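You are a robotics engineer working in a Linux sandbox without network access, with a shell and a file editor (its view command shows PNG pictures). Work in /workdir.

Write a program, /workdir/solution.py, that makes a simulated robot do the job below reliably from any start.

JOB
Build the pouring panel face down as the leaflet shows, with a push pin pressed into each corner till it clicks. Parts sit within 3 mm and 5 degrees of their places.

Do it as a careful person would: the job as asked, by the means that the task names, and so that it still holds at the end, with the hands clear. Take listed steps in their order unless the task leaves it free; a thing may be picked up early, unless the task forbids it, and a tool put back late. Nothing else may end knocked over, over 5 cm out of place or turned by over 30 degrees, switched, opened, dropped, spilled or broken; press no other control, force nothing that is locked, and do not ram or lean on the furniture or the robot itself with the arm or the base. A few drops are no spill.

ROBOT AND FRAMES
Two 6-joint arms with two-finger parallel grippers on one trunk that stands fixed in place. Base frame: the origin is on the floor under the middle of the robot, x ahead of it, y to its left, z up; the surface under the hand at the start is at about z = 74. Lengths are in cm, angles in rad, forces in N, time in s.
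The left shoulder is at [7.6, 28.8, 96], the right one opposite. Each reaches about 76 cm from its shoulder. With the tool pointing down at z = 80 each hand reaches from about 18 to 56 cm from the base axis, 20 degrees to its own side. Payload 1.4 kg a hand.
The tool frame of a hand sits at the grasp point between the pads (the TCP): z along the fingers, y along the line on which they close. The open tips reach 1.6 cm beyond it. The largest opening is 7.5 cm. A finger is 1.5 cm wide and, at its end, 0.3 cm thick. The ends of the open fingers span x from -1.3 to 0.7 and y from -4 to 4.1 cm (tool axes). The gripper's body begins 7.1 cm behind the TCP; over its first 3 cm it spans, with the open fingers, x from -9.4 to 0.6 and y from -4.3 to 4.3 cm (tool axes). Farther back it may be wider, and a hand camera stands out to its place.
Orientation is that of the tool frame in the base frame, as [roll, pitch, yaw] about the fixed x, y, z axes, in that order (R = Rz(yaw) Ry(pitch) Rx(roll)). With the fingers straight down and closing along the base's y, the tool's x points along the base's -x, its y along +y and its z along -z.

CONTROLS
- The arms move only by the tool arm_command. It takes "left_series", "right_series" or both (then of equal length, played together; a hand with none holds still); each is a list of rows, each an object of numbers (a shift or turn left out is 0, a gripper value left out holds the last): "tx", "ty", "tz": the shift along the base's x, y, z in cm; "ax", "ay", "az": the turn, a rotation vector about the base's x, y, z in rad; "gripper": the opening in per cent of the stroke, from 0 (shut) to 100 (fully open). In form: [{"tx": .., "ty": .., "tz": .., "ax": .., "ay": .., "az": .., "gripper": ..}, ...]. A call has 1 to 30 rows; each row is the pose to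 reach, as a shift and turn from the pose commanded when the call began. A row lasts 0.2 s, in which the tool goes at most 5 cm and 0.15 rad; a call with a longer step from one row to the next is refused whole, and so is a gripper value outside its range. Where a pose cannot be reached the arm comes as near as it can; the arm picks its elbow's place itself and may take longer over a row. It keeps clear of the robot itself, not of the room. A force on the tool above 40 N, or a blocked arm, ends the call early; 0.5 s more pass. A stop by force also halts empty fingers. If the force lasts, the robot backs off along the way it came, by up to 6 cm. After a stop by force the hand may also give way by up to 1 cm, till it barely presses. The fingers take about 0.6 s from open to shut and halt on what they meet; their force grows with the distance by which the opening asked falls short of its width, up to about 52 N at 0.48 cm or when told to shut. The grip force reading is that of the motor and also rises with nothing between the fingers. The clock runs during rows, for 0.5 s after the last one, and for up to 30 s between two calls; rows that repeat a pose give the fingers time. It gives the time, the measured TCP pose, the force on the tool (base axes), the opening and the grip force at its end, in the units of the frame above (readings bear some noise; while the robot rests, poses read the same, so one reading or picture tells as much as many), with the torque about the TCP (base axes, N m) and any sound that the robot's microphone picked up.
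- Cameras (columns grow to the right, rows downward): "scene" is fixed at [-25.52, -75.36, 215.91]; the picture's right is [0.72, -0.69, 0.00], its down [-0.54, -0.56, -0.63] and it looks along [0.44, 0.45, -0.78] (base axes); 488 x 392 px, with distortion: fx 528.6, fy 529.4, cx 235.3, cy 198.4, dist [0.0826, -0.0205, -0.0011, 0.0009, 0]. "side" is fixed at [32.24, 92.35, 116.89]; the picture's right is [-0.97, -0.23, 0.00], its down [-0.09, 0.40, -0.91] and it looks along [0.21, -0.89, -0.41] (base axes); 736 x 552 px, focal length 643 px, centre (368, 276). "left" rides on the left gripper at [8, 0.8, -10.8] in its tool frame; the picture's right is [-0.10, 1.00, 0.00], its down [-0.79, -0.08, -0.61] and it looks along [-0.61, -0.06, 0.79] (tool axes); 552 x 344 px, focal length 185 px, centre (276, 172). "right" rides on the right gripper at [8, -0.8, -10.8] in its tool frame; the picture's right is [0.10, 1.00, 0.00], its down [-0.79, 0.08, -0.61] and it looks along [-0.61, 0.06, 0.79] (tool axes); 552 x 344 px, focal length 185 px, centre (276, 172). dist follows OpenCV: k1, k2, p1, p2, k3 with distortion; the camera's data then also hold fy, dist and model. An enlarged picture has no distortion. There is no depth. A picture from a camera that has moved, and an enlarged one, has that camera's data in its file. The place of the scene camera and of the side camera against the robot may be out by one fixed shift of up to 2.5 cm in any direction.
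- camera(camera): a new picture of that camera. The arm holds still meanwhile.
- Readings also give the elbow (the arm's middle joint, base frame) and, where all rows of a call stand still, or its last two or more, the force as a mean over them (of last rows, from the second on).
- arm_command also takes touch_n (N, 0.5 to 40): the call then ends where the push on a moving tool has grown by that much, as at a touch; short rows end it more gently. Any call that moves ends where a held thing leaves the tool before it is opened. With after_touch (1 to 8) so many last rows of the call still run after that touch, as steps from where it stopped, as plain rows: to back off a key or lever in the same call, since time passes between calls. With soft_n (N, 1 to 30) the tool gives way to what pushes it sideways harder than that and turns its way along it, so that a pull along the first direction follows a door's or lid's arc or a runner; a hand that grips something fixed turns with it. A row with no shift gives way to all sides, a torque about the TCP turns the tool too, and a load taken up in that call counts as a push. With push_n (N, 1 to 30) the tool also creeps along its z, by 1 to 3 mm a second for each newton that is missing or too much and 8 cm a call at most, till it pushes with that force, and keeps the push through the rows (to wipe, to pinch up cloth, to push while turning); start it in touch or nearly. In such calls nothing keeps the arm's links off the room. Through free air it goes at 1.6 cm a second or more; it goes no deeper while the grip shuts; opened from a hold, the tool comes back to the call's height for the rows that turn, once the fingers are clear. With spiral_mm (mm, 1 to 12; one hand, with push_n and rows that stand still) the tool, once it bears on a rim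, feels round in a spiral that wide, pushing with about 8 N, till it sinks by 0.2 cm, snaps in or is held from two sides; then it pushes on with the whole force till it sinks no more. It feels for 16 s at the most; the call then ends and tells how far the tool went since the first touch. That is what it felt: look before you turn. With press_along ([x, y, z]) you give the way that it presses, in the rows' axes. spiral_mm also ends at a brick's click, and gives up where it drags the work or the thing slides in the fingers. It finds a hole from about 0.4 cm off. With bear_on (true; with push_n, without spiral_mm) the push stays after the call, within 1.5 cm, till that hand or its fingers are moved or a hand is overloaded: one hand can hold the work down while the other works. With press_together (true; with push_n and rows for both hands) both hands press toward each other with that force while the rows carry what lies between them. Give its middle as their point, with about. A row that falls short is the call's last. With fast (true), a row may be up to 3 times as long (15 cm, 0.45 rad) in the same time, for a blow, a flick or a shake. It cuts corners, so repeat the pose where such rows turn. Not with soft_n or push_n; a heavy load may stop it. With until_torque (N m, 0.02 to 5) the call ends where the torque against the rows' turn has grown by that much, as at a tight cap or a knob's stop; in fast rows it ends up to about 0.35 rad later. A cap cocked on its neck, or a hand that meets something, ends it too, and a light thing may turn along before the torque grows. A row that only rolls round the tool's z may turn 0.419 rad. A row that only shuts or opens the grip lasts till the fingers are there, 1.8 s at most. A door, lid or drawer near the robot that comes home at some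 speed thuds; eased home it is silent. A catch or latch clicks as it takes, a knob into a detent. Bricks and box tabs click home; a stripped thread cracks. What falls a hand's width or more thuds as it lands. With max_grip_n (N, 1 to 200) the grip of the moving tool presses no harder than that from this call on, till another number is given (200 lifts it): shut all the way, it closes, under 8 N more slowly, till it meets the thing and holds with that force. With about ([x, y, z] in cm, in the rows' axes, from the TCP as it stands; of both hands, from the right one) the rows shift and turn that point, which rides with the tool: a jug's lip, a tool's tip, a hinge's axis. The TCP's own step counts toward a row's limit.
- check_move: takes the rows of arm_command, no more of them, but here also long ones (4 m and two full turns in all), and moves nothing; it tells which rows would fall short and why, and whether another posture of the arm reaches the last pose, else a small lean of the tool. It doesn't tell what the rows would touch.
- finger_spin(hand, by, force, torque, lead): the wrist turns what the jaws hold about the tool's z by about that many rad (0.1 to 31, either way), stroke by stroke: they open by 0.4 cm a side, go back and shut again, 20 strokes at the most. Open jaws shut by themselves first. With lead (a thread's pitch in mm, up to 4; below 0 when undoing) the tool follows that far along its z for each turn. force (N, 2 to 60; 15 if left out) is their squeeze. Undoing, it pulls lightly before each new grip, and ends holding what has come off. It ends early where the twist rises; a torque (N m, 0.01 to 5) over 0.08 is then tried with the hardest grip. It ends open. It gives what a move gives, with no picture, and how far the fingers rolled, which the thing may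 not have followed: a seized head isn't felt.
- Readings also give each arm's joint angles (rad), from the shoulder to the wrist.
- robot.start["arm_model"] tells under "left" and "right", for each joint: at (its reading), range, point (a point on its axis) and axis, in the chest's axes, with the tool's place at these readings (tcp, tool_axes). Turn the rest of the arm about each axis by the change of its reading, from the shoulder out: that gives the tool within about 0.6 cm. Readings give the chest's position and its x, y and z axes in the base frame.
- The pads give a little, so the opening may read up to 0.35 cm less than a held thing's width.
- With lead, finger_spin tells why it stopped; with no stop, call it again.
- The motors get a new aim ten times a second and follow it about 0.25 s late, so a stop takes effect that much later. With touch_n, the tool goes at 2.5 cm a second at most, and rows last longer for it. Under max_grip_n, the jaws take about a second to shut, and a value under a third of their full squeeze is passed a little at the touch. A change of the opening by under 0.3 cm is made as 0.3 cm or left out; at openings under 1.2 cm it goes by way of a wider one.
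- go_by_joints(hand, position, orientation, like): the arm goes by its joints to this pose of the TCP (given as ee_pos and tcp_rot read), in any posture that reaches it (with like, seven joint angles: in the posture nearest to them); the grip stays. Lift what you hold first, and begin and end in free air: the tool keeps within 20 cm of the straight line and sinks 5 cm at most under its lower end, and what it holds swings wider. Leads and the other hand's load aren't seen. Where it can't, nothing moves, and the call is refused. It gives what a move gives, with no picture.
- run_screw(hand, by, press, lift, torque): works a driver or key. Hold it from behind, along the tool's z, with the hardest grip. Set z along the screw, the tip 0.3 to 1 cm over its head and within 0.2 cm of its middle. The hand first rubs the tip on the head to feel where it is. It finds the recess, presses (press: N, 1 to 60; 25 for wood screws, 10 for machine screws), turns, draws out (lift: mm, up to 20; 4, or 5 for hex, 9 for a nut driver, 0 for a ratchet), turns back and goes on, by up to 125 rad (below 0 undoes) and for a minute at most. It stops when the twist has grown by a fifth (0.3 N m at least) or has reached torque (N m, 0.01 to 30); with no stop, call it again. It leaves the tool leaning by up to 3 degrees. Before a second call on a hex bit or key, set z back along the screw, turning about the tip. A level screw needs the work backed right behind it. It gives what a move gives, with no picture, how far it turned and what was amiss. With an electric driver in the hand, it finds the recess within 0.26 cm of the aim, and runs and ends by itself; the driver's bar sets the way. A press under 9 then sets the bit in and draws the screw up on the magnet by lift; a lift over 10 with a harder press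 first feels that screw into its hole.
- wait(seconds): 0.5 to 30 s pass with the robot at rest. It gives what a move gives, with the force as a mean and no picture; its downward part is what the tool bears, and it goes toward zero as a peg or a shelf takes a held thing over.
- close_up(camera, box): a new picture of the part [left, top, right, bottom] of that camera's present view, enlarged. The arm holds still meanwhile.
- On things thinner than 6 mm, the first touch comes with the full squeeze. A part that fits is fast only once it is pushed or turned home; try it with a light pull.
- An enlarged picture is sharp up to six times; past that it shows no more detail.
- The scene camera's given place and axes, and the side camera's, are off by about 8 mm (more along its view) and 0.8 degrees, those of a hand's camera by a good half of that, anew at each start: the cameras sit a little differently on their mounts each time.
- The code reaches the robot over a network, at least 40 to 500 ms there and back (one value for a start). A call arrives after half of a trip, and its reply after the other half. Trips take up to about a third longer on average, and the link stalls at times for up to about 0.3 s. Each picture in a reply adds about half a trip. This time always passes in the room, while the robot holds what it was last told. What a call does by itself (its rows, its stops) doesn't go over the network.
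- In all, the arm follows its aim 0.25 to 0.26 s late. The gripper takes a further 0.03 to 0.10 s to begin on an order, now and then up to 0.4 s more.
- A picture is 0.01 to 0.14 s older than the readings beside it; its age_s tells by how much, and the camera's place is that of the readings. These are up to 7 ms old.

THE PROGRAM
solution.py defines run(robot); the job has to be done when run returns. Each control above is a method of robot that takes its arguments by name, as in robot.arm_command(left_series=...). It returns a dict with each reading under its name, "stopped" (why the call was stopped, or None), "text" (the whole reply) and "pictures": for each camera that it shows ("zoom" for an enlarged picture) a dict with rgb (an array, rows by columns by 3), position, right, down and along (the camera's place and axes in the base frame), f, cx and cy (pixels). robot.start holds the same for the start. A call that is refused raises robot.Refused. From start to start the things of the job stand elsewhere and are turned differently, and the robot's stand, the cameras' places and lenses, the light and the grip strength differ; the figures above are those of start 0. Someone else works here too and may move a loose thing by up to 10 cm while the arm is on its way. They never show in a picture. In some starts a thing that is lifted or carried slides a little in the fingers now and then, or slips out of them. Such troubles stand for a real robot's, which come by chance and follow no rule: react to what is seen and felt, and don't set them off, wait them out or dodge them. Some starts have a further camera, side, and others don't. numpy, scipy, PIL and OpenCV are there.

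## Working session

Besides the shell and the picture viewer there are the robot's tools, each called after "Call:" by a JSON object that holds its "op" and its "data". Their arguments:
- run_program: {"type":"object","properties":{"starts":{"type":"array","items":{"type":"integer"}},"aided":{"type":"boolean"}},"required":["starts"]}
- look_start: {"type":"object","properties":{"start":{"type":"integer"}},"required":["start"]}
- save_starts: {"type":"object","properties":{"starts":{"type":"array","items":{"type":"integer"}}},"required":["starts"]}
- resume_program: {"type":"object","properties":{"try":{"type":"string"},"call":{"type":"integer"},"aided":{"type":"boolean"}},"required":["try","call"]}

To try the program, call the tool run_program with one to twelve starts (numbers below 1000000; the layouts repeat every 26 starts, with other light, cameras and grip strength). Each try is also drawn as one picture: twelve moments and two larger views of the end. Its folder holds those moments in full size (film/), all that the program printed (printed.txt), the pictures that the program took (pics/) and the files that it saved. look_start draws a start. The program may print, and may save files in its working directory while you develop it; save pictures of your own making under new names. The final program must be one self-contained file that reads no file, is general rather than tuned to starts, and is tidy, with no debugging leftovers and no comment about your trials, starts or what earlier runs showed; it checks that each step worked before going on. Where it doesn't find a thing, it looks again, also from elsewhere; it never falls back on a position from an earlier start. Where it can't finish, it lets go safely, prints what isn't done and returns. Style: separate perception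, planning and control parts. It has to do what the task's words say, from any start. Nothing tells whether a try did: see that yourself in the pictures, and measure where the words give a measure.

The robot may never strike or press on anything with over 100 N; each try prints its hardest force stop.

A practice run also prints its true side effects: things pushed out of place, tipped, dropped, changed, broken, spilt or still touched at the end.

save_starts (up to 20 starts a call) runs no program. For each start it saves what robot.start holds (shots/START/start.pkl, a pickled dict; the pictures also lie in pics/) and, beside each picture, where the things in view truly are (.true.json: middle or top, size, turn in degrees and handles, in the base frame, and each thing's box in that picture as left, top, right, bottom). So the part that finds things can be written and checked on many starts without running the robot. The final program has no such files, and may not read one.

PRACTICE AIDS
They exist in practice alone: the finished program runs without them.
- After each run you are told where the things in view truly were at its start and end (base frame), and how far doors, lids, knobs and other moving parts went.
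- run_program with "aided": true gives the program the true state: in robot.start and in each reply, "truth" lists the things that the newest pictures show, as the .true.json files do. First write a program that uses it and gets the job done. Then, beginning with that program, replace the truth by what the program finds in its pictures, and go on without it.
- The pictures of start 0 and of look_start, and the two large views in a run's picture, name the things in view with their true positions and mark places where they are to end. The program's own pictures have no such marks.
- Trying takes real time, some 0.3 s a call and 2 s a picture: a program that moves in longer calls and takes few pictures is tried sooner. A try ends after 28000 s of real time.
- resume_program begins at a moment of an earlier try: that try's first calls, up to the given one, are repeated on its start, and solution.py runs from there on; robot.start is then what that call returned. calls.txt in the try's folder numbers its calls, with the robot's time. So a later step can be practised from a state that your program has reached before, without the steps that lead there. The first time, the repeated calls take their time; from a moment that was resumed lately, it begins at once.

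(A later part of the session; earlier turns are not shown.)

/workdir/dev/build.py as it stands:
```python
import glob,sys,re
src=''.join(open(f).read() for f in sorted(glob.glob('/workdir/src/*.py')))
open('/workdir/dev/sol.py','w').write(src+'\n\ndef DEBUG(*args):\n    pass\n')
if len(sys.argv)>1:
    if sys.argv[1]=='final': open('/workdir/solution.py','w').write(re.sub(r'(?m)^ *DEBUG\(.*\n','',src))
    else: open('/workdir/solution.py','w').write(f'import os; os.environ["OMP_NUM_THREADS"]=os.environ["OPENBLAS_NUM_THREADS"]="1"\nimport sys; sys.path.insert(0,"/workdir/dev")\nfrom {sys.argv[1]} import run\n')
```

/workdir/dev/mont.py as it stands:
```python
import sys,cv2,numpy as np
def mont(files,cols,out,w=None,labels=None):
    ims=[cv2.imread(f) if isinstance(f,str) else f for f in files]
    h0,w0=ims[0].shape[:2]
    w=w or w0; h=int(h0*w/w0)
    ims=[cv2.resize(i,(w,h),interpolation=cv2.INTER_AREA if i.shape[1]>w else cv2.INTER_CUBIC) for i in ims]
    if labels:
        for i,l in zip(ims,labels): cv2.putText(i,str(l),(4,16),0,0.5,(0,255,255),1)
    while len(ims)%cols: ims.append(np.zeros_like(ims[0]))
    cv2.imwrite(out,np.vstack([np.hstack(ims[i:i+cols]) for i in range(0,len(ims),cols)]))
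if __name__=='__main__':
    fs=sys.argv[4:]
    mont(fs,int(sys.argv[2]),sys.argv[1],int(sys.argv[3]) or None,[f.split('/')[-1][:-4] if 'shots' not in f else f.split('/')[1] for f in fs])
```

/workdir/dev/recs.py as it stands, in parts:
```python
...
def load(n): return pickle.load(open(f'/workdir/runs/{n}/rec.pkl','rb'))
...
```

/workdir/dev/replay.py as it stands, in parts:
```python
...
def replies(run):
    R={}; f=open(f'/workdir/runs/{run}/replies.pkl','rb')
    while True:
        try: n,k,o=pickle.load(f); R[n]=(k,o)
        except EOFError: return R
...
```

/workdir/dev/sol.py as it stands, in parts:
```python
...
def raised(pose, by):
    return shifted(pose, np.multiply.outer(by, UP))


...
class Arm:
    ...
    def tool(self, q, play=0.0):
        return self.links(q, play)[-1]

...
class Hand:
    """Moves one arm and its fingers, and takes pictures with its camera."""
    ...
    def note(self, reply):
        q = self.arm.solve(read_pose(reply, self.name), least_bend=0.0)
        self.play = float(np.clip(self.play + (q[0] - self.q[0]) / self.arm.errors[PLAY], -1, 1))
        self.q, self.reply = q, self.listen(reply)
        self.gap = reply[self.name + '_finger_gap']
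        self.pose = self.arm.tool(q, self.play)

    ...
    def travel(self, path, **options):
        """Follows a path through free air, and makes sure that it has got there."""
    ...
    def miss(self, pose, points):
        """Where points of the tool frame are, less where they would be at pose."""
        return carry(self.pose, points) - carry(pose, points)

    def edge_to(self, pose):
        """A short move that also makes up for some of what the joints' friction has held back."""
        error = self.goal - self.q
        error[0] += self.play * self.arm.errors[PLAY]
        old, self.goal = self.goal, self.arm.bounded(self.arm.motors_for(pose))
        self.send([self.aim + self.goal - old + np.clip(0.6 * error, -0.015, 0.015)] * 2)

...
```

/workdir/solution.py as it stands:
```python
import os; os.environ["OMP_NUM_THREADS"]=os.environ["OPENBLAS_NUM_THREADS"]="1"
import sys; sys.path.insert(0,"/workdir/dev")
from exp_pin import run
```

```bash
cd /workdir; cat > tmp/osc.py <<'E'
import pickle,sys,glob,numpy as np
for run in sorted(sum((glob.glob(f'/workdir/runs/{p}*') for p in sys.argv[1:]),[])):
    try: f=open(run+'/replies.pkl','rb')
    except FileNotFoundError: continue
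    R=[]
    while True:
        try: n,k,o=pickle.load(f)
        except EOFError: break
        if 'clock' in o and k=='arm_command': R.append((n,o))
    for h in ('left','right'):
        z=np.array([o[h+'_ee_pos'][2] for n,o in R]); t=np.array([o['clock'] for n,o in R])
        d=np.diff(z); dt=np.diff(t); last=-99
        for i in range(len(d)-3):
            s=d[i:i+4]
            if (np.abs(s)>0.4).all() and (s[:-1]*s[1:]<0).all() and (dt[i:i+4]<2.2).all() and i-last>6:
                last=i; n,o=R[i+1]
                print(run[-12:],n,h,s.round(1),o[h+'_ee_pos'],o[h+'_joint angles'])
E
python3 tmp/osc.py 054 053 049 048 047 046; cat dev/exp_job.py | head -80
```

```text
053_start171 273 right [-1.6  1.5 -1.   0.8] [61.49, -36.36, 75.58] [-0.267, 1.396, 0.0, 0.525, 1.1, 0.794, -1.445]
053_start204 263 right [ 0.6 -1.   1.4 -1.1] [65.46, -9.53, 78.97] [0.361, 1.309, 0.0, 0.569, 0.681, 1.827, 0.585]
054_start216 310 left [-1.6  1.2 -1.7  2.1] [60.12, 11.91, 77.21] [0.279, 1.302, 0.0, 0.579, 1.042, 1.173, -1.365]
054_start216 318 left [-0.5  0.9 -0.9  5. ] [60.56, 12.19, 76.45] [0.274, 1.319, 0.0, 0.576, 1.018, 1.176, -1.365]
"""the job with logs, pictures and checkpoints"""
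from xp import *
import traceback,zlib,io,os
SHAPES={s.name:s for s in (PANEL,MAT_SHAPE,LONG_BAR,SHORT_BAR,BLOCK,PIN,RACK,LEAFLET,STAND)}
GR=[g for s in PARTS for g in GRASPS[s]]
class Proxy:
    def __init__(s,r): s.r=r; s.start=r.start; s.n=0; s.Refused=r.Refused; s.clock=0
    def __getattr__(s,k):
        def f(**a):
            s.n+=1; out=getattr(s.r,k)(**a); s.clock=out.get('clock',s.clock)
            pickle.dump((s.n,k,{**out,'pictures':{n:{**p,'rgb':None} for n,p in out.get('pictures',{}).items()}}),open('replies.pkl','ab'))
            if out.get('heard') or out.get('stopped'): log(f"   ! {out.get('heard')} | {out.get('stopped')}")
            return out
        return f
class P(pickle.Pickler):
    def persistent_id(s,o):
        if isinstance(o,Proxy): return 'robot'
        if o is R.Refused: return 'refused'
        if isinstance(o,Shape) and SHAPES.get(o.name) is o: return o.name
def load_state(path,robot=None):
    class U(pickle.Unpickler):
        def persistent_load(s,k): return robot if k=='robot' else (robot.Refused if robot else OSError) if k=='refused' else SHAPES[k] if isinstance(k,str) else GR[min(k,len(GR)-1)]
    job=U(io.BytesIO(zlib.decompress(open(path,'rb').read()))).load(); job.refused=robot.Refused if robot else OSError; return job
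R=None; N=[0]; TR=[]
def log(t):
    open('log.txt','a').write(f'{R.n:4d} {t}\n'.replace('\n ',' '))
    if t.startswith('TROUBLE'): TR.append(f'{R.n}:{t[8:40]}')
def pic(view,fitted,things,label):
    os.makedirs('v',exist_ok=True); show(view,fitted,things,f'{R.n} {label}'); N[0]+=1; cv2.imwrite(f'v/{R.n:04d}_{N[0]:03d}.jpg',IMS.pop(),[1,92])
def dbg(tag,*a):
    if tag=='log': log(a[0])
    elif tag=='view': pic(*a)
    elif tag=='audit':
        sc,fit=a; open('audit.txt','a').write(''.join(f'{R.n} {t.shape.name[:3]} {len(fit.views)} {fit.support(t)[0]:.2f} {fit.trust@(fit.owner==fit.fitted.index(t)):.0f} {norm(t.middle-fit.views[0].camera.pose[:3,3]):.0f}\n' for t in sc.assembly()))
    elif tag=='sight': pic(*a[:3],f'sight {a[3]:.2f}')
    elif tag=='match': pic(a[0],a[1],list(a[2])+list(a[1]),' '.join(f'{n[:2]}{s:.2f}' for n,s in a[3]))
    elif tag=='stage':
        hand,st,what=a; IMS.clear(); side(R,st.part.middle+st.shift/2,13,'scene',f'{R.n} {what}'); os.makedirs('v',exist_ok=True); cv2.imwrite(f'v/{R.n:04d}_s.jpg',IMS.pop())
        ends=carry(hand.load.pose,mating_points(hand.load.shape)); goal=carry(shifted(st.start,st.shift*(what!='touch')),mating_points(hand.load.shape)); log(f'  {what} miss {(ends-goal).round(1).tolist()}')
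    elif tag=='step':
        os.makedirs('st',exist_ok=True); b=io.BytesIO(); P(b).dump(a[0]); open(f'st/{R.n}.pkl','wb').write(zlib.compress(b.getvalue(),1))
        if len(TR)>=MAXTR: raise KeyboardInterrupt
sol.DEBUG=dbg; sol.print=lambda *a:None; MAXTR=int(open('/workdir/dev/maxtr.txt').read())
def run(robot):
    global R
    R=Proxy(robot); t0=time.time(); job=None
    try:
        if robot.start['clock']>0:
            path=open('/workdir/dev/resume.txt').read().strip(); job=load_state(path,R); R.n=int(os.path.basename(path)[:-4])
        else: pickle.dump(robot.start,open('start.pkl','wb')); job=Job(R)
        job.build(); job.leave()
    except KeyboardInterrupt: pass
    except Exception: log(traceback.format_exc()); print(traceback.format_exc()[-300:])
    print('LEFT',job and job.left_to_do(),'real',round(time.time()-t0),'troubles',TR)
```

```bash
cd /workdir; cat src/f_plan.py
```

```text
# ================================================================= planning

# By how much an arm may go back, to its left and up as it leaves a place and before it comes to the next.
DETOURS = ((), (0, 0, 4), (0, 0, 8), (6, 0, 8), (-6, 0, 10), (2, 6, 4), (2, -6, 4), (12, 0, 12), (0, 0, 18),
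           (16, 0, 18), (24, 0, 14))


def strain(arm, q):
    """How awkward each set of joint angles is; infinite where the arm can't take it."""
    low, high = np.maximum(arm.low, (-1.9, -0.6, 0.46, -9, -9, -9)), np.minimum(arm.high, (1.9, 9, 2.7, 9, 9, 9))
    room = np.minimum(q - low, high - q)
    return np.where(room.min(-1) > 0.06, (soft(room, 0.35, 0) ** 2).sum(-1), np.inf)


def outline(hand, gap=None):
    """Points all over the hand and its load, in the tool frame."""
    points = hand_shape(round(hand.gap if gap is None else gap, 1), hand.arm.side).skin
    return points if hand.load is None else np.vstack([points, carry(hand.load.local, hand.load.shape.skin)])


def route(scene, hand, goal, gap=None):
    """Joint angles to pass through on a clear way to the goal, or None."""
    arm, points = hand.arm, outline(hand, gap)

    def room(tool):
        return scene.clearance(carry(tool, points), hand.load)

    def drawn_back(q, back, aside, up):
        pose = arm.frames(q)[-1]
        out = unit((pose[:3, 3] - arm.root) * (1, 1, 0))
        return arm.bounded(arm.solve(shifted(pose, up * UP + aside * np.cross(UP, out) - back * out)))

    def clear(path):
        tools = arm.tool(np.vstack([np.linspace(a, b, 60) for a, b in zip(path, path[1:])]))
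        steps = step_between(tools[:-1], tools[1:])
        gone = np.r_[0, np.cumsum(norm(steps[:, :3]) + 15 * norm(steps[:, 3:]))]
        margins = np.minimum(1.3, np.minimum(first + 0.3 * gone, last + 0.3 * (gone[-1] - gone)) - 0.6)
        samples = np.random.default_rng(0).permutation(np.unique(gone // 1.5, return_index=True)[1])
        return all(room(tools[k]) > margins[k] for k in samples)

    first, last = room(arm.tool(hand.q)), room(arm.tool(goal))
    for detour in DETOURS:
        path = [hand.q, drawn_back(hand.q, *detour), drawn_back(goal, *detour), goal] if detour else [hand.q, goal]
        if clear(path):
            return path[1:]
    return None


class Lookouts:
    """Poses all over one arm's range from which its camera can look at the table."""

    def __init__(self, hand):
        self.hand = hand
        draw = functools.partial(np.random.default_rng(0).uniform, size=4000)
        heading, out = hand.arm.side * draw(-0.8, 1.3), draw(20, 56)
        at = np.c_[hand.arm.root[:2] + out[:, None] * np.c_[np.cos(heading), np.sin(heading)], draw(82, 110)]
        tools = tool_pose(at, heading + draw(-2, 2), draw(-38, 55) * DEG) @ make_pose(rot_x(draw(-0.25, 0.25)))
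        q = hand.arm.solve(tools)
        lowest = carry(tools, np.vstack(hand_shape(FULL_GAP, hand.arm.side).corners))[..., 2].min(1)
        self.q = q[(strain(hand.arm, q) < 0.6) & (lowest > TABLE_Z + 5.5)]

    def sight(self, points):
        """How well each point is seen from each lookout, from 0 to 1."""
        lens = View(self.hand.lens, self.hand.camera())
        free = lens.cover(self.hand.in_view(lens.camera), 6) == 0
        free[:8] = free[-8:] = free[:, :8] = free[:, -8:] = False
        cameras = self.hand.arm.tool(self.q) @ self.hand.arm.mount()
        local = carry(inverse(cameras), points)
        pixels = local[..., :2] / np.maximum(local[..., 2:], 1e-3) * lens.focal + lens.centre
        column, row = np.moveaxis(np.clip(pixels, 0, lens.size - 1).astype(int), -1, 0)
        far = norm(local)
        steep = (cameras[:, None, 2, 3] - points[:, 2]) / far
        return free[row, column] * soft(steep, 0.42, 0.72) * soft(far, 75, 42)

    def close_sight(self, body):
        """How well a body is seen as a whole from each lookout away from the present one; the nearer the better."""
        arm = self.hand.arm
        far = norm((arm.tool(self.q) @ arm.mount())[:, :3, 3] - body.middle)
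        return self.sight(body.corners()).min(1) * self.elsewhere(0.25) / np.maximum(far, 20)

    def elsewhere(self, by):
        """Which lookouts differ from where the arm stands by more than that in some joint."""
        return np.abs(self.q - self.hand.q).max(1) > by

    def best(self, scene, merit):
        """The best lookout that the arm has a clear way to: its index and that way."""
        points = outline(self.hand)
        for k in np.argsort(-merit)[:np.sum(merit > 0)]:
            if scene.clearance(carry(self.hand.arm.tool(self.q[k]), points), self.hand.load) > 1.5:
                path = route(scene, self.hand, self.q[k])
                if path is not None:
                    return k, path
        raise Trouble('there is no place to look from')


HOVER = 5.5
RELAY_COST = 2.5
EASY = 3.5      # the most that taking a part should cost
FAR = 57.0      # from an arm; a part beyond this is near the end of its reach
RUN_UP = 1.4    # from a rake to the part, as a stroke begins
HANDY_X = 42.0
PRESS_POINT = np.array([-0.1, 0, 0.42])
PRESS_FORCE = 26.0


# A tool pose in a part's frame, the part's width there, and the opening to come with. A final grasp will do for
# mounting the part, an exact one allows no leeway, and one with a tilt is for setting the part down at that tilt.
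Grasp = collections.namedtuple('Grasp', 'pose width opening cost final exact tilt', defaults=(True, False, None))


def pads_on(point, yaw, lean, depth):
    """The tool pose whose pads hold a point, with the lowest corner of their tips that far below it."""
    rot = tool_pose((0, 0, 0), yaw, lean)[:3, :3]
    tip, inward = rot @ (0.14, 0, FINGER_TIP), rot @ (-0.2, 0, -0.98)
    lowest = min((rot @ (x, 0, FINGER_TIP))[2] for x in (0.73, -0.45))
    return make_pose(rot, point - tip - inward * (lowest + depth - tip[2]) / inward[2])


def bar_grasps(shape):
    """To mount a bar it is held near one end, so that the camera sees that end's hole and its dowel."""
    hole = shape.bounds[1][0] - BAR_HALF_WIDTH
    places = {2.8: 0.1, 4.5: 0.1, 6: 0.0, 7.5: 0.6, hole: 0.1}     # from the hole, with their costs
    return [Grasp(flat_pose(0, 0, 0, flip) @ pads_on((along - hole, 0, 1.0), 0, lean * DEG, 0.7),
                  2 * BAR_HALF_WIDTH, 4.2, cost + (lean - 8) ** 2 / 2500, final=4 < along < 8)
            for flip in (0, np.pi) for along, cost in places.items() for lean in range(-25, 46, 10)]


def block_grasps():
    """The plate lies on the bars at the end, so to mount it the pads take it over its foot, and only just."""
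    holds = [(side, 0.7, 0.35) for side in range(4)] + [(side, -1.9, 0.6) for side in range(2)]
    return [Grasp(pads_on((along * (1 - side % 2), along * (side % 2), 1.65), side * np.pi / 2, lean * DEG, depth),
                  2 * BLOCK_HALF, FULL_GAP, (lean - 5) ** 2 / 2500 + 0.5 * (along < 0), along > 0)
            for side, along, depth in holds for lean in range(-25, 46, 10)]


def pin_grasps():
    """A lying pin is taken by its head, with the tool leaning so far that it can then hold the pin upright.

    Where the fingers can't get at it from the sides, it is taken from end to end to be laid elsewhere; a little
    off its axis, if it lies against something.
    """
    pin = lying_pin(0, 0, 0, 0)
    head, middle = carry(pin, PIN_HEAD), carry(pin, PIN.middle)
    final = {(0, -38): 0.1, (0, -35): 0.0, (0, -30): 0.2, (180, 45): 12.0}
    ways = {(yaw, lean): (lean - 5) ** 2 / 5000 for yaw in (0, 180) for lean in range(-25, 46, 10)} | final
    across = [Grasp(inverse(pin) @ pads_on(head, yaw * DEG, lean * DEG, 0.75), PIN_WIDTH, 3.5, cost,
                    final=(yaw, lean) in final)
              for (yaw, lean), cost in ways.items()]
    stances = [(lean, 0.0) for lean in range(-15, 46, 10)] + [*itertools.product(range(5, 36, 10), (0.35, -0.4))]
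    lengthwise = [Grasp(inverse(pin) @ pads_on(middle + (0, side * ahead, 0), side * np.pi / 2, lean * DEG, 0.9),
                        PIN_HEIGHT + NEEDLE, 6.2, 1.5 + 4 * abs(ahead) + (lean - 5) ** 2 / 5000,
                        final=False, exact=True)
                  for side in (-1, 1) for lean, ahead in stances]
    return across + lengthwise


def bar_turns(shape):
    """A bar on its side or its back is rolled so far that it falls onto its next side when it is let go."""
    for roll, to, lift in ((90, 38, 0.2), (-90, -38, 0.2), (180, 118, 0.5), (180, 242, 0.5)):
        rest, tilt = (rested(shape, rot_x(angle * DEG)) for angle in (roll, to))
        _, width, height = np.ptp(carry(rest, np.array(shape.bounds)), axis=0)
        for along, flip, lean in itertools.product((0, -3, 3), (0, np.pi), range(-15, 36, 10)):
            pose = inverse(rest) @ pads_on((along, 0, height - 0.45), flip, lean * DEG, 0.45)
            cost = (lean - 5) ** 2 / 2500 + abs(along) / 5
            yield rest[2, :3], Grasp(pose, width, width + 1.1, cost, False, True, raised(tilt, lift))


def block_turns():
    """A block on its back is taken by its foot and stood on its side, or first laid elsewhere as it is."""
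    rest = rested(BLOCK, rot_x(np.pi))
    for foot, tilt, heading in (((1.22, 0.5, 0.45), rot_x(266 * DEG), 90), ((0.5, 1.22, 0.45), rot_y(94 * DEG), 0)):
        for flip, lean in itertools.product((0, 180), (-45, -40, -35, 0, 15, 30, 45, 50)):
            pose = inverse(rest) @ pads_on(carry(rest, foot), (heading + flip) * DEG, lean * DEG, 0.55)
            cost, put = (0.0, rested(BLOCK, tilt)) if abs(lean) > 30 else (5.0, rest)
            yield rest[2, :3], Grasp(pose, 3.15, 4.6, cost, False, True, put)


GRASPS = {LONG_BAR: bar_grasps(LONG_BAR), SHORT_BAR: bar_grasps(SHORT_BAR), BLOCK: block_grasps(), PIN: pin_grasps()}
TURNS = {LONG_BAR: [*bar_turns(LONG_BAR)], SHORT_BAR: [*bar_turns(SHORT_BAR)], BLOCK: [*block_turns()], PIN: []}


def grasps_for(part):
    """The grasps for a part as it lies: those that turn it over if it needs that."""
    return [grasp for up, grasp in TURNS[part.shape] if up @ part.pose[2, :3] > 0.75] or GRASPS[part.shape]


# For each seat, in the panel's frame, the poses that are equally right there.
SEATS = {LONG_BAR: [flat_pose(x, 0, 0, np.array([-0.5, 0.5]) * np.pi) for x in DOWELS[:2, 0]],
         SHORT_BAR: [flat_pose(0, y, 0, np.array([0, np.pi])) for y in DOWELS[1:3, 1]],
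         BLOCK: [flat_pose(*DOWELS[k], DOWEL_HEIGHT, np.array([np.pi + k * np.pi / 2])) @ make_pose(at=-BLOCK_HOLE)
                 for k in range(4)],
         PIN: [flat_pose(x, y, DOWEL_HEIGHT, np.arange(0, 360, 10) * DEG) for x, y in DOWELS]}


def free_seats(scene, shape):
    taken = [part.local[:3, 3] for part in scene.mounted(shape)]
    return [seat for seat in SEATS[shape] if all(norm(seat[0, :3, 3] - place) > 3 for place in taken)]


def backed(tool, by):
    """The tool pose drawn up by so much, within the plane of its pads."""
    across = tool[..., :3, 1]
    return shifted(tool, by * unit(UP - across * across[..., 2:]))


def hand_fits(scene, arm, tool, opening, *ignored):
    """Whether the open hand is clear there and on its way down; the tips may come down to a surface."""
    skin = hand_shape(opening, arm.side).skin
    tips = skin[:, 2] > -1.25
    return all(scene.clearance(carry(backed(tool, up), skin[~tips]), *ignored) > 0.55
               and scene.clearance(carry(backed(tool, up + 0.55), skin[tips]), *ignored) > 0.25
               for up in (0, 1.5, 3.5))


def leeway(part):
    """Poses a little off a part's own, for which a grasp still takes it, and what they cost."""
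    if part.shape is PIN:
        roll, turn = grid((0, -7, 7, -14, 14, -20, 20), (0, -9, 9, -18, 18))
        about, rot = PIN_HEAD, rot_x(turn * DEG) @ rot_z(roll * DEG)
        cost, lift = (roll / 12) ** 2 + np.abs(turn) / 12, 0.024 * np.abs(roll)
    elif part.shape is BLOCK:
        turn = np.array([0, -8, 8, -15, 15])
        about, rot, cost, lift = np.zeros(3), rot_z(turn * DEG), np.abs(turn) / 12, 0 * turn
    else:
        roll = np.array([0, -6, 6, -12, 12])
        about, rot, cost, lift = UP, rot_x(roll * DEG), np.abs(roll) / 10, 0.035 * np.abs(roll)
    return raised(part.pose @ make_pose(rot, about) @ make_pose(at=-about), lift), cost


def rake_poses(bar, grip, part, way):
    """Poses of a bar that is held at grip, with its other end low behind a part; and what each costs."""
    end = -np.sign(grip[0, 3])
    options = grid((-1, 1), np.array([0, 6, 12, 18, 26, 34]) * DEG, np.arange(-60, 61, 10) * DEG, (3.2, 1.5))
    side, slope, roll, beyond = np.compress(options[1] * options[3] < 1.1, options, axis=1)
    rot = rot_z(np.arctan2(way[1], way[0]) + side * np.pi / 2) @ rot_y(end * slope) @ rot_x(roll)
    behind = ((part.middle - part.corners()) @ way).max() + BAR_HALF_WIDTH + RUN_UP
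    blade = np.outer(end * (bar.shape.bounds[1][0] - beyond), (1, 0, 0)) + UP
    poses = make_pose(rot, part.middle - behind * way) @ make_pose(at=-blade)
    lowest = carry(poses, np.vstack(bar.shape.corners))[..., 2].min(1)
    return raised(poses, TABLE_Z + 0.45 - lowest), 2 * slope + 1.5 * np.abs(roll) - 0.6 * beyond


Move = collections.namedtuple('Move', 'cost part hand grasp take put seat')
Stroke = collections.namedtuple('Stroke', 'cost move part start shift')


def by_cost(options):
    return sorted(filter(None, options), key=lambda option: option.cost)


def cheapest_of(options):
    return next(iter(by_cost(options)), None)


def lowest_of(costs, count):
    """The indices of up to so many of the lowest costs that are finite."""
    return [k for k in np.argsort(costs)[:count] if np.isfinite(costs[k])]


class Planner:
    """Finds the cheapest way for a part to a seat, laying it down to take it anew up to twice on the way."""

    def __init__(self, scene, hands):
        self.scene, self.hands = scene, hands
        self.failures = {hand: [] for hand in hands}     # tool poses

    @contextlib.contextmanager
    def attempt(self, hand, tool):
        """Remembers where a hand was working if the enclosed step fails."""
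        self.failures[hand].append(tool)
        yield
        self.failures[hand].pop()

    def effort(self, hand, tools):
        """The strain of working at each tool pose and of coming to it; more where a step has failed before."""
        arm = hand.arm
        cost = np.maximum(*(strain(arm, arm.motors_for(backed(tools, by), rough=True)) for by in (0, HOVER)))
        for failed in self.failures[hand]:
            cost += 2 * np.exp(-((tools - failed) ** 2 * (2, 2, 2, 0.1)).sum((-1, -2)))
        return cost

    def distance(self, places):
        """How far each place is from the nearer arm."""
        return np.min([norm((places - hand.arm.root)[..., :2]) for hand in self.hands], axis=0)

    def spots(self, part):
        """Frames with level room for a part all round: not before the panel, and on it only if the part is due."""
        scene, relief = self.scene, Relief(self.scene.without(part))
        x, y, yaw = np.random.default_rng(0).uniform((20, -55, 0), (62, 62, 2 * np.pi), (30000, 3)).T
< truncated lines 292-294 >
....shape.skin[::7])
        cells, berth = relief.cells(points), 1.2 if part.shape in BARS else 1.8
        level = relief.around(berth)[cells].max(1) - relief.around(berth, cv2.erode)[cells].min(1) < 0.1
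        hull = ConvexHull(scene.extent).equations
        on_table = (places[:, 2] < TABLE_Z + 0.05) & ((places[:, :2] @ hull[:, :2].T + hull[:, 2]).max(1) < -2.5)
        on_panel = (np.abs(places[:, 2] - PANEL_Z) < 0.1) & (part.shape is scene.due() and part.pose[2, 2] > -0.5)
        x, y, _ = np.moveaxis(carry(inverse(scene.panel.pose), points), -1, 0)
        before = ((x < -PANEL_HALF[0]) & (np.abs(y) < PANEL_HALF[1] + 2)).any(1)
        return frames[level & (on_table | on_panel) & ~before & (self.distance(places) < FAR - 2)][:2500]

    def plan(self, part, seats, relays):
        """The first move of the cheapest way with one of these numbers of relays, or None."""
        scene, held = self.scene, part.base in self.hands
        if (part.base.grasp if held else grasps_for(part)[0]).tilt is not None:
            return self.set_down(part)
        pairs = [(hand, grasp) for hand in self.hands for grasp in GRASPS[part.shape]]
        starts, start_cost = leeway(part)
        if held:
            pairs.append((part.base, self.present_grasp(part)))
            starts, start_cost = starts[:1], start_cost[:1]
        seats = np.vstack(seats)
        goals = scene.panel.pose @ seats
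        poses = np.vstack([starts, goals] + ([self.spots(part) @ level_pose(part.shape)] if any(relays) else []))
        begin, end, spots = np.split(np.arange(len(poses)), np.cumsum([len(starts), len(goals)]))
        cost = np.array([self.effort(hand, poses @ grasp.pose) + grasp.cost / 2 for hand, grasp in pairs])
        cost[:, begin] += start_cost
        cost[np.ix_([grasp.exact for _, grasp in pairs], begin[1:])] = np.inf
        cost[:, end] += 0.1 * (PANEL_HALF[0] - (goals - scene.panel.pose)[:, 0, 3])
        cost[:, spots] += 0.004 * norm(poses[spots, :2, 3] - scene.panel.pose[:2, 3])
        cost[np.ix_([not grasp.final for _, grasp in pairs], end)] = np.inf
        if held:
            cost[:, 0] = np.r_[np.full(len(pairs) - 1, np.inf), 0]
        checked = {(len(pairs) - 1, 0)} if held else set()
        for _ in range(1500):
            total, chain = self.cheapest(cost, begin, end, spots, relays)
            if not np.isfinite(total):
                return None
            for pair, pose in [step for step in chain if step not in checked]:
                hand, grasp = pairs[pair]
                if not hand_fits(scene, hand.arm, poses[pose] @ grasp.pose, grasp.opening, part):
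                    cost[pair, pose] = np.inf
                    break
                checked.add((pair, pose))
            else:
                (pair, first), (_, second) = chain[:2]
                hand, grasp = pairs[pair]
                seat = seats[second - len(starts)] if len(chain) == 2 else None
                return Move(total, part, hand, grasp, poses[first] @ grasp.pose, poses[second], seat)
        return None

    @staticmethod
    def present_grasp(part):
        """How a part is held; it still does for mounting if it is much like one of the grasps for that."""
        pose, planned = inverse(part.local), part.base.grasp
        steps = step_between(pose, np.array([grasp.pose for grasp in GRASPS[part.shape] if grasp.final]))
        final = planned.final and np.any((norm(steps[:, :3]) < 1.3) & (norm(steps[:, 3:]) < 0.45))
        return planned._replace(pose=pose, cost=0.0, final=final)

    @staticmethod
    def cheapest(cost, begin, end, spots, relays):
        """The cheapest chain of (pair, pose) through the table of costs, and its total."""
        arrive, leave, between = cost[:, begin].min(1), cost[:, end].min(1), cost[:, spots]
        layers, totals = [], [arrive + leave]
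        for _ in range(max(relays) if len(spots) else 0):
            laid = arrive[:, None] + between
            taken = laid.min(0) + RELAY_COST + between
            layers.append((laid, taken))
            arrive = taken.min(1)
            totals.append(arrive + leave)
        totals = np.where(np.isin(range(len(totals)), relays)[:, None], totals, np.inf)
        count, pair = np.unravel_index(totals.argmin(), totals.shape)
        chain = [(pair, end[cost[pair, end].argmin()])]
        for laid, taken in reversed(layers[:count]):
            spot = taken[pair].argmin()
            chain.append((pair, spots[spot]))
            pair = laid[:, spot].argmin()
            chain.append((pair, spots[spot]))
        chain.append((pair, begin[cost[pair, begin].argmin()]))
        return totals.min(), chain[::-1]

    def next_move(self, parts, seats, direct=True):
        """The cheapest first move of any of these parts; with direct, a cheap one without relays will do."""
        for relays in ([0], [0, 1, 2]) if direct else ([1, 2],):
            move = cheapest_of(self.plan(part, seats, relays) for part in parts)
            if any(relays) or (move and move.cost < 2 * RELAY_COST):
                return move

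    def set_down(self, part):
        """The easiest move that lays a part down anywhere, tilted as its grasp asks or else as it is held; or None."""
        spots, moves, options = self.spots(part), self.holds(part), []
        if part.base in self.hands:
            as_held = raised(rested(part.shape, rot_z(-yaw_of(part.pose)) @ part.pose[:3, :3]), 0.5)
            moves.append(moves[0]._replace(cost=20.0, grasp=moves[0].grasp._replace(tilt=as_held)))
        for move in moves:
            poses = spots @ (level_pose(part.shape) if move.grasp.tilt is None else move.grasp.tilt)
            costs = move.cost + self.effort(move.hand, poses @ move.grasp.pose)
            costs += 0.01 * norm(poses[:, :3, 3] - part.middle)
            options += [move._replace(cost=costs[k], put=poses[k]) for k in lowest_of(costs, 80)]
        for move in by_cost(options):
            if hand_fits(self.scene, move.hand.arm, move.put @ move.grasp.pose, move.grasp.opening, part):
                return move
        return None

    def press_pose(self, pin, busy):
        """The hand and the tool pose to press a standing pin home: pads on its head, tips over its flange."""
        yaw, lean = grid(np.arange(0, 360, 10) * DEG, np.arange(0, 36, 5) * DEG)
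        tools = tool_pose(pin.pose[:3, 3] + 1.85 * UP, yaw, lean) @ make_pose(at=-PRESS_POINT)
        options = []
        for hand in self.hands:
            costs = self.effort(hand, tools) + lean + 0.7 * (hand is not busy)
            for k in np.flatnonzero(np.isfinite(costs)):
                q = hand.arm.motors_for(tools[k])
                lag = hand.arm.lag_for(q, -PRESS_FORCE * UP, PRESS_POINT)
                options.append((costs[k] + strain(hand.arm, q + lag) + 40 * lag[3:] @ lag[3:], hand, tools[k]))
        for cost, hand, tool in sorted(options, key=lambda option: option[0]):
            if np.isfinite(cost) and hand_fits(self.scene, hand.arm, tool, 4.0, pin):
                return hand, tool
        raise Trouble('no hand can press a pin')

    def takes(self, part, *ignored):
        """The moves that take a part at ease, one for each hand and grasp that will do; the cheapest first."""
        grasps = grasps_for(part)
        starts, start_cost = leeway(part)
        tools = starts @ np.array([grasp.pose for grasp in grasps])[:, None]
        costs = np.array([self.effort(hand, tools) for hand in self.hands]) + start_cost
        costs += [[grasp.cost / 2] for grasp in grasps]
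        costs[:, [grasp.exact for grasp in grasps], 1:] = np.inf
        while costs.min() < EASY:
            side, kind, start = best = np.unravel_index(costs.argmin(), costs.shape)
            move = Move(costs[best], part, self.hands[side], grasps[kind], tools[kind, start], part.pose, None)
            costs[best] = np.inf
            if hand_fits(self.scene, move.hand.arm, move.take, move.grasp.opening, part, *ignored):
                costs[side, kind] = np.inf
                yield move

    def holds(self, part):
        """The ways to hold a part: as it is held, or else as it can be taken."""
        if part.base in self.hands:
            return [Move(0.0, part, part.base, self.present_grasp(part), None, None, None)]
        return list(self.takes(part))

    def within_reach(self, shape, pose):
        """Whether a part could be taken at a pose, once the other loose parts are out of the way."""
        return any(self.takes(Body(shape, pose), *(part for kind in PARTS for part in self.scene.loose(kind))))

    def stranded(self):
        return [part for part in self.scene.lying() if not self.within_reach(part.shape, part.pose)]

    def remoteness(self, part):
        """A map of how far a part would have to slide from each place, around the other things, to be well in reach."""
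        relief = Relief(self.scene.without(part, *(hand.load for hand in self.hands)))
        toll = 1.5 * (relief.around(3.6 if part.shape is BLOCK else 2.4) > TABLE_Z + 0.5)
        left = 99.0 * ((self.distance(relief.PLACES) > (54 if part.shape in BARS else 60)) | (toll > 0))
        steps = relief.STEP * np.hypot(*np.indices((5, 5)) - 2)
        for _ in range(45):
            left = np.minimum(left, grey_erosion(left, structure=-steps) + toll)
        return left

    def rake_shifts(self, part, way, remoteness):
        """The rake's shifts along a way that bring a part nearer or into reach however it turns, with their gains."""
        turns = np.array((-10, 10) if part.shape in BARS else (0, 60, 120)) * DEG
        skin, loads = carry(part.pose, part.shape.skin[::3]), [hand.load for hand in self.hands]
        needed, found = min(self.scene.room(skin, part, *loads), 0.6) - 0.1, []
        for length in np.arange(1, 12):
            before, after = (remoteness[Relief.cells(part.middle + far * way)] for far in (0, length))
            if after > before + 6 or self.scene.room(skin + (length + 0.7) * way, part, *loads) < needed:
                break
            if length in (3, 5, 8, 11):
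                poses = shifted(swung(part.pose, part.middle, turns), (length - 0.7) * way)
                reached = np.mean([self.within_reach(part.shape, pose) for pose in poses])
                gain = before - after + reached * (3 + 0.6 * after) - 0.1 * length
                found += [(gain, (length + RUN_UP) * way)] if gain > 1 else []
        return found

    def stroke_is_clear(self, stroke):
        """Whether bar and hand are clear of the other things on their way down, along and up."""
        bar, grasp, arm = stroke.move.part, stroke.move.grasp, stroke.move.hand.arm
        fingers = hand_shape(round(grasp.width, 1), arm.side).skin[::2]
        points = np.vstack([carry(inverse(grasp.pose), bar.shape.skin), fingers])
        along = shifted(stroke.start @ grasp.pose, np.linspace(stroke.shift, 0 * stroke.shift, 7))
        above = [raised(along[-1], 2.5), backed(raised(along[-1], 1.0), HOVER), raised(along[0], HOVER)]
        return all(self.scene.clearance(carry(tool, points), bar, stroke.part) > 0.44 for tool in [*along, *above])

    def best_stroke(self, part, holds):
        """The best stroke at a part, with a bar held by one of these moves; or None."""
        options, remoteness = [], self.remoteness(part)
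        heights = Relief(self.scene.without(part, *(move.part for move in holds))).around(0.4)

        def price(move, poses):
            points = carry(poses, move.part.shape.skin[::4])
            fouls = (points[..., 2] < heights[Relief.cells(points)] + 0.4).any(1)
            return np.where(fouls, np.inf, self.effort(move.hand, poses @ move.grasp.pose))

        for way in rot_z(np.arange(0, 360, 10) * DEG)[:, 0]:
            shifts = self.rake_shifts(part, way, remoteness)
            for move in holds if shifts else []:
                poses, costs = rake_poses(move.part, move.grasp.pose, part, way)
                costs += move.cost + 2 * price(move, poses)
                best = lowest_of(costs, 12)
                for gain, shift in shifts if best else []:
                    totals = costs[best] - gain + price(move, shifted(poses[best], shift))
                    options += [Stroke(total, move, part, pose, shift)
                                for total, pose in zip(totals, poses[best]) if total < 2]
        return next(filter(self.stroke_is_clear, by_cost(options)[:4000]), None)

    def strokes(self):
        """The best stroke for each part out of reach; the bar in hand is preferred, and next a bar that is due."""
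        bars, strokes = self.scene.loose(LONG_BAR) + self.scene.loose(SHORT_BAR), []
        for part in self.stranded():
            holds = {}
            for bar in [bar for bar in bars if bar is not part]:
                detour = 0 if bar.base else any(hand.load for hand in self.hands) + (bar.shape is not self.scene.due())
                for move in self.holds(bar):
                    *axes, along = move.grasp.pose[0] * np.sign(move.grasp.pose[0, 3])
                    near = norm((part.middle - move.hand.arm.root)[:2]) < 86
                    if near and move.grasp.tilt is None and along > 4:
                        kind = move.hand, bar.shape, round(along), *np.round(axes, 2)
                        holds[kind] = cheapest_of([holds.get(kind), move._replace(cost=move.cost / 3 + detour)])
            strokes.append(self.best_stroke(part, holds.values()))
        return list(filter(None, strokes))

    def panel_goal(self):
        """Where to draw the panel, or None: on its mat, and so near that the far pins can be pressed firmly."""
        scene, panel = self.scene, self.scene.panel
        far = self.distance(carry(scene.mat.pose, DOWELS @ np.eye(2, 3))).max()
        step = step_between(panel.pose, shifted(scene.mat.pose, (-np.clip(far - 54.5, 0, 4.2), 0, PANEL_Z - TABLE_Z)))
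        goal, assembly = panel.pose, scene.assembly()
        needed = min(scene.room(carry(goal, PANEL.skin), *assembly), 0.5) - 0.1
        for pose in (nudged(panel.pose, share * step) for share in np.linspace(0.1, 1, 10)):
            if scene.room(carry(pose, PANEL.skin), *assembly) < needed:
                break
            goal = pose
        return goal if norm(carry(goal, PANEL.skin) - carry(panel.pose, PANEL.skin)).max() > 2.6 else None

    def panel_move(self, goal):
        """The move that draws the panel to a goal by one of the bars on it, or None."""
        scene, options = self.scene, []
        for bar in scene.mounted(LONG_BAR) + scene.mounted(SHORT_BAR):
            for move in self.takes(bar):
                tool = goal @ inverse(scene.panel.pose) @ move.take
                cost = move.cost + self.effort(move.hand, tool) + 0.1 * abs(move.grasp.pose[0, 3])
                if np.isfinite(cost) and hand_fits(scene, move.hand.arm, tool, move.grasp.opening, *scene.assembly()):
                    options.append(move._replace(cost=cost, put=goal))
        return cheapest_of(options)
```

```bash
cd /workdir; cat dev/xp.py | head -40; cat dev/exp_pin.py
```

```text
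"""helpers for experiments"""
import sys; sys.path.insert(0,'/workdir/dev')
from sol import *
import sol,pickle,viz,time
from mont import mont
np.set_printoptions(suppress=True,linewidth=200,precision=2)
IMS=[]
def show(view,fitted,scene,label=''):
    im=viz.draw(view,fitted,scene); im=cv2.resize(im,(552,344)); cv2.putText(im,str(label),(4,16),0,.5,(0,255,255),1); IMS.append(im)
def save(name="m.png",cols=3): IMS and mont(list(IMS),cols,name,1400//cols)
def hands(robot,start):
    A=pickle.load(open('/workdir/tmp/arms.pkl','rb')); H={}
    base=pickle.load(open(f'/workdir/shots/{start}/start.pkl','rb')); now=robot.start; robot.start=base
    for n in ('left','right'):
        H[n]=h=Hand(robot,n); h.arm.errors=A[start,n].errors; h.note(now); h.aim=h.goal=h.q
    return H
def park(h): h.follow([h.arm.solve(tool_pose([22,-52*h.arm.side,100],-.9*h.arm.side))])
def go(h,M,**k): h.follow([h.arm.motors_for(M)],**k)
def side(robot,pt,w=4,cam='side',label=''):
    p=robot.start['pictures'][cam] if cam in robot.start.get('pictures',{}) else robot.camera(camera=cam)['pictures'][cam]
    v=View(p,Camera(picture_pose(p))); u,d=v.project(np.array(pt,float)); s=max(w*v.focal/d,v.size[0]/24)
    b=np.r_[np.clip(u-[s,s*.623],0,v.size-1),np.clip(u+[s,s*.623],0,v.size-1)]
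    z=robot.close_up(camera=cam,box=[int(x) for x in b])['pictures']['zoom']; im=cv2.resize(z['rgb'][...,::-1].copy(),(552,344)); cv2.putText(im,str(label),(4,16),0,.5,(0,255,255),1); IMS.append(im)
def rep(h,tag=''):
    r=h.reply; extra=[l for l in r['text'].split('\n') if not l.startswith(('left_','right_','clock','chest')) and 'allow a turn' not in l]
    print(tag,'pos',h.pose[:3,3],'gap',h.gap,'grip',r[h.name+'_finger_force'],'F',r[h.name+'_force'],'lag',(h.aim-h.q)*1000,extra)
KP=np.array([80,80,75,10,10,10.])
def jac(h): return step_between(h.arm.frames(h.q)[-1],h.arm.frames(h.q+1e-4*np.eye(6))[-1])/1e-4
def lag_for(h,F,at=None):
    r=(np.zeros(3) if at is None else h.pose[:3,:3]@at)/100; F=np.array(F,float)
    return jac(h)@np.r_[F/100,np.cross(r,F)]/KP
def sync(h,M):
    q=h.arm.motors_for(M); P=h.arm.frames(q)[-1]
    h.note(h.robot.go_by_joints(hand=h.name,position=list(map(float,P[:3,3])),orientation=list(map(float,Rotation.from_matrix(P[:3,:3]).as_euler('xyz'))),like=list(map(float,np.insert(q,2,0))))); h.aim=h.goal=q
def ok(h,M):
    assert np.isfinite(strain(h.arm,M)),h.arm.motors_for(M); return M
def inhand(h,pin,scene,cov,label,draw=True):
    v=h.look(pin.corners(),margin=1.5); f=Fit([v],[pin],scene,{pin:cov},reach=30,guesses=100)
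    if draw: show(v,[pin],scene,label)
    g=inverse(h.pose)@pin.pose; print(label,'support',np.array(f.support()),'head in tool',carry(g,[0,0,2.85]),'angle',round(np.degrees(np.arctan2(g[0,2],-g[2,2])),1),'root',pin.pose[:3,3],'axis',pin.pose[:3,2]); return g
"""trials on a standing pin, from a checkpoint at the start of a press step"""
import exp_job as E
from xp import *
def truth(pin):
    r=E.R.r.camera(camera='left'); r=[t for t in r['truth'] if 'pin' in t['name'] and norm(np.array(t['centre'][:2])-pin.middle[:2])<5]
    return [(t['centre'],t['tilt']) for t in r]
def run(robot):
    E.R=R=E.Proxy(robot); path=open('/workdir/dev/resume.txt').read().strip(); job=E.load_state(path,R); R.n=int(path.split('/')[-1][:-4])
    w=job.worker; pin=job.standing_pins()[0]; hand,tool=job.planner.press_pose(pin,job.robot.out[-1])
    panel,rest=job.scene.panel,HEIGHTS[PIN].rest; seat=raised(pin.local,-rest); grasp=inverse(pin.pose)@tool
    w.hover(hand,tool,4.0); w.inspector.inspect(hand,pin,seat,rest)
    home=panel.pose@seat@grasp
    hand.slide(raised(home,rest+2.8)); hand.settle(raised(home,rest+2.8),within=0.2,depth=0.4); hand.creep(raised(home,rest))
    hand.settle(raised(home,rest),np.array([PRESS_POINT]))
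    def head():
        p=Body(PIN,pin.pose); view=hand.look(p.corners(),margin=1.5)
        fit=align([view],job.scene.without(pin)+[p],{p:spread(0.3,0.03,0.1,0.03)},1.0,[p])
        return carry(inverse(hand.pose)@p.pose,PIN_HEAD).round(2),round(fit.support(p)[0],2)
    print('model head',carry(inverse(hand.pose)@pin.pose,PIN_HEAD).round(2),'seen',head(),truth(pin))
    y0=head()[0][1]
    for off in eval(open('/workdir/dev/offs.txt').read()):
        hand.settle(shifted(raised(home,rest),(y0-off)*home[:3,1]),np.array([PRESS_POINT]),within=0.05)
        h=head(); hand.grip(0); g=hand.gap; t=truth(pin); hand.grip(4.0); t2=truth(pin)
        print(off,h,g,t,t2)
        if not t2 or t2[0][1]>12: break
```

```bash
cd /workdir; cat > dev/exp_osc.py <<'E'
from xp import *
def run(robot):
    h=Hand(robot,'left'); r=Hand(robot,'right')
    np.set_printoptions(precision=3)
    for el in (0.54,0.62,0.75):
        q=np.array([0.274,1.10-(el-0.54)/2,el,1.0,1.175,-1.365])
        h.travel([q])
        pose=h.arm.tool(q)
        print('elbow',el,'z',pose[2,3].round(1))
        for k in range(10):
            h.edge_to(raised(pose,-0.33*min(k,4)))
            print(((h.aim-h.goal)*1000).round()[1:4],((h.q-h.goal)*1000).round()[1:4],round(h.goal[2],3),h.miss(raised(pose,-0.33*min(k,4)),h.TIPS)[0].round(2),((np.delete(h.reply['left_joint angles'],2)-h.q)*1000).round()[1:4])
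        for k in range(2):
            h.note(robot.wait(seconds=0.5)); print(' wait',((h.q-h.goal)*1000).round()[1:4])
E
python3 dev/build.py exp_osc
```

```text
(no output)
```

Call:
{"op": "run_program", "data": {"starts": [216]}}

```text
start 216: the program ran to its end; ended at 46 s after 39 calls; force stops 0; side effects: none; picture: runs/062_start216/film.png
truly, at the start (base frame, cm): long bar middle [50.2, 34.1, 75.0], turned -2.0 degrees; short bar middle [60.3, 9.4, 75.0], turned -95.0 degrees; long bar middle [24.0, 44.7, 75.0], turned -86.0 degrees; short bar middle [41.9, -16.9, 75.0], turned -1.0 degrees; corner block middle [41.3, 43.1, 74.9], turned -98.0 degrees; corner block middle [61.5, 44.6, 74.9], turned 57.0 degrees; corner block middle [50.0, -10.0, 74.9], turned -95.0 degrees; corner block middle [29.0, -34.1, 74.9], turned -101.0 degrees; blue push pin middle [25.1, -2.6, 75.2], turned -126.0 degrees; blue push pin middle [63.2, -22.3, 75.2], turned 9.0 degrees; blue push pin middle [45.2, -34.8, 75.2], turned 178.0 degrees; blue push pin middle [26.1, -8.5, 75.2], turned 76.0 degrees; birch panel middle [42.0, 12.0, 75.9], turned -90.0 degrees
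truly, at the end (base frame, cm): long bar middle [50.2, 34.1, 75.0], turned -2.0 degrees; short bar middle [60.3, 9.4, 75.0], turned -95.0 degrees; long bar middle [24.0, 44.7, 75.0], turned -86.0 degrees; short bar middle [41.9, -16.9, 75.0], turned -1.0 degrees; corner block middle [41.3, 43.1, 74.9], turned -98.0 degrees; corner block middle [61.5, 44.6, 74.9], turned 57.0 degrees; corner block middle [50.0, -10.0, 74.9], turned -95.0 degrees; corner block middle [29.0, -34.1, 74.9], turned -101.0 degrees; blue push pin middle [25.1, -2.6, 75.2], turned -126.0 degrees; blue push pin middle [63.2, -22.3, 75.2], turned 9.0 degrees; blue push pin middle [45.2, -34.8, 75.2], turned 178.0 degrees; blue push pin middle [26.1, -8.5, 75.2], turned 76.0 degrees; panel leaflet middle [79.7, 17.4, 87.3], turned -93.0 degrees; birch panel middle [42.0, 12.0, 75.9], turned -90.0 degrees
elbow 0.54 z 90.5
[ 7. -5.  1.] [-2. -8.  4.] 0.54 [ 0.02 -0.14  0.38] [  7. -14.   7.]
[ 8. -0. -2.] [16. 16. -1.] 0.566 [-0.43  0.05 -1.5 ] [ 4. -6.  3.]
[ -2. -10.  -1.] [ 4.  4. -8.] 0.589 [ 0.06 -0.1  -0.29] [ 3. -8.  6.]
[ -4. -12.   4.] [ 13. -16.  11.] 0.611 [-0.05 -0.02 -0.33] [-3.  5. -4.]
[-13.  -2.  -3.] [ 2. -0. -5.] 0.631 [ 0.08 -0.02 -0.06] [ 4. -6.  3.]
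[-14.  -2.   0.] [1. 0. 1.] 0.631 [-0.02  0.05 -0.08] [-1.  3. -3.]
[-14.  -2.  -0.] [ 0. -0.  2.] 0.631 [-0.03  0.05 -0.03] [-2.  3. -2.]
[-15.  -2.  -1.] [-2.  5. -4.] 0.631 [-0.    0.05 -0.03] [ 2. -5.  4.]
[-13.  -5.   1.] [-2.  4. -3.] 0.631 [ 0.    0.05 -0.02] [ 2. -4.  3.]
[-12.  -8.   3.] [-2.  4. -3.] 0.631 [ 0.    0.06 -0.01] [ 2. -4.  3.]
 wait [-2.  3. -2.]
 wait [-2.  3. -2.]
elbow 0.62 z 90.1
[-9.  9. -6.] [ 6.  5. -7.] 0.62 [ 0.04  0.06 -0.45] [ 2. -5.  4.]
[-13.   6.  -1.] [ 7. -6.  8.] 0.641 [-0.1   0.06 -0.26] [ 3. -4.  2.]
[-17.  10.  -6.] [-3. 11. -4.] 0.66 [-0.11  0.06 -0.18] [-1.  3. -3.]
[-15.   3.  -3.] [1. 2. 1.] 0.679 [-0.07  0.05 -0.14] [-2.  4. -4.]
[-16.   2.  -4.] [  2. -11.  10.] 0.696 [-0.01  0.03  0.2 ] [-0. -1. -1.]
[-17.   9. -10.] [ 1. -9.  6.] 0.696 [0.05 0.   0.2 ] [ 0. -3. -0.]
[-18.  14. -14.] [ 2. -3.  1.] 0.696 [ 0.01  0.01 -0.03] [-1.  0. -1.]
[-19.  16. -14.] [ 1. -0. -0.] 0.696 [-0.    0.02 -0.04] [ 0. -1. -1.]
[-19.  16. -14.] [ 0.  3. -3.] 0.696 [-0.    0.02 -0.08] [-1. -1.  0.]
[-19.  14. -13.] [-2.  4. -3.] 0.696 [-0.01  0.02  0.01] [ 1. -2.  1.]
 wait [-2.  3. -2.]
 wait [-1.  1. -0.]
elbow 0.75 z 89.3
[-15.  10.  -5.] [ 6. -3.  3.] 0.75 [-0.07  0.01 -0.26] [ 1. -2.  0.]
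[-19.  12.  -7.] [-0.  2.  7.] 0.766 [-0.21  0.05 -0.11] [ 2. -2.  0.]
[-19.  11. -11.] [-2.  0. -2.] 0.781 [ 0.04 -0.01  0.1 ] [ 2. -4.  2.]
[-18.  11. -10.] [-0. -3.  1.] 0.796 [ 0.02 -0.    0.09] [-0. -2.  1.]
[-18.  12. -10.] [-4. 11. -8.] 0.81 [-0.03  0.01 -0.08] [ 1. -3.  3.]
[-15.   6.  -5.] [-3.  9. -8.] 0.81 [-0.02  0.   -0.09] [-0.  0.  0.]
[-13.   0.  -1.] [-2.  8. -7.] 0.81 [-0.01  0.   -0.08] [-1.  2. -1.]
[-12.  -4.   3.] [-2.  8. -7.] 0.81 [-0.01  0.   -0.07] [-1.  2. -1.]
[-11.  -9.   7.] [ -8. -16.  11.] 0.81 [0.19 0.04 0.89] [ 3. -8.  4.]
[-6.  1.  0.] [-2.  5.  1.] 0.81 [-0.08  0.15 -0.05] [-1.  1. -1.]
 wait [-3.  6. -1.]
 wait [-3.  6. -1.]
```

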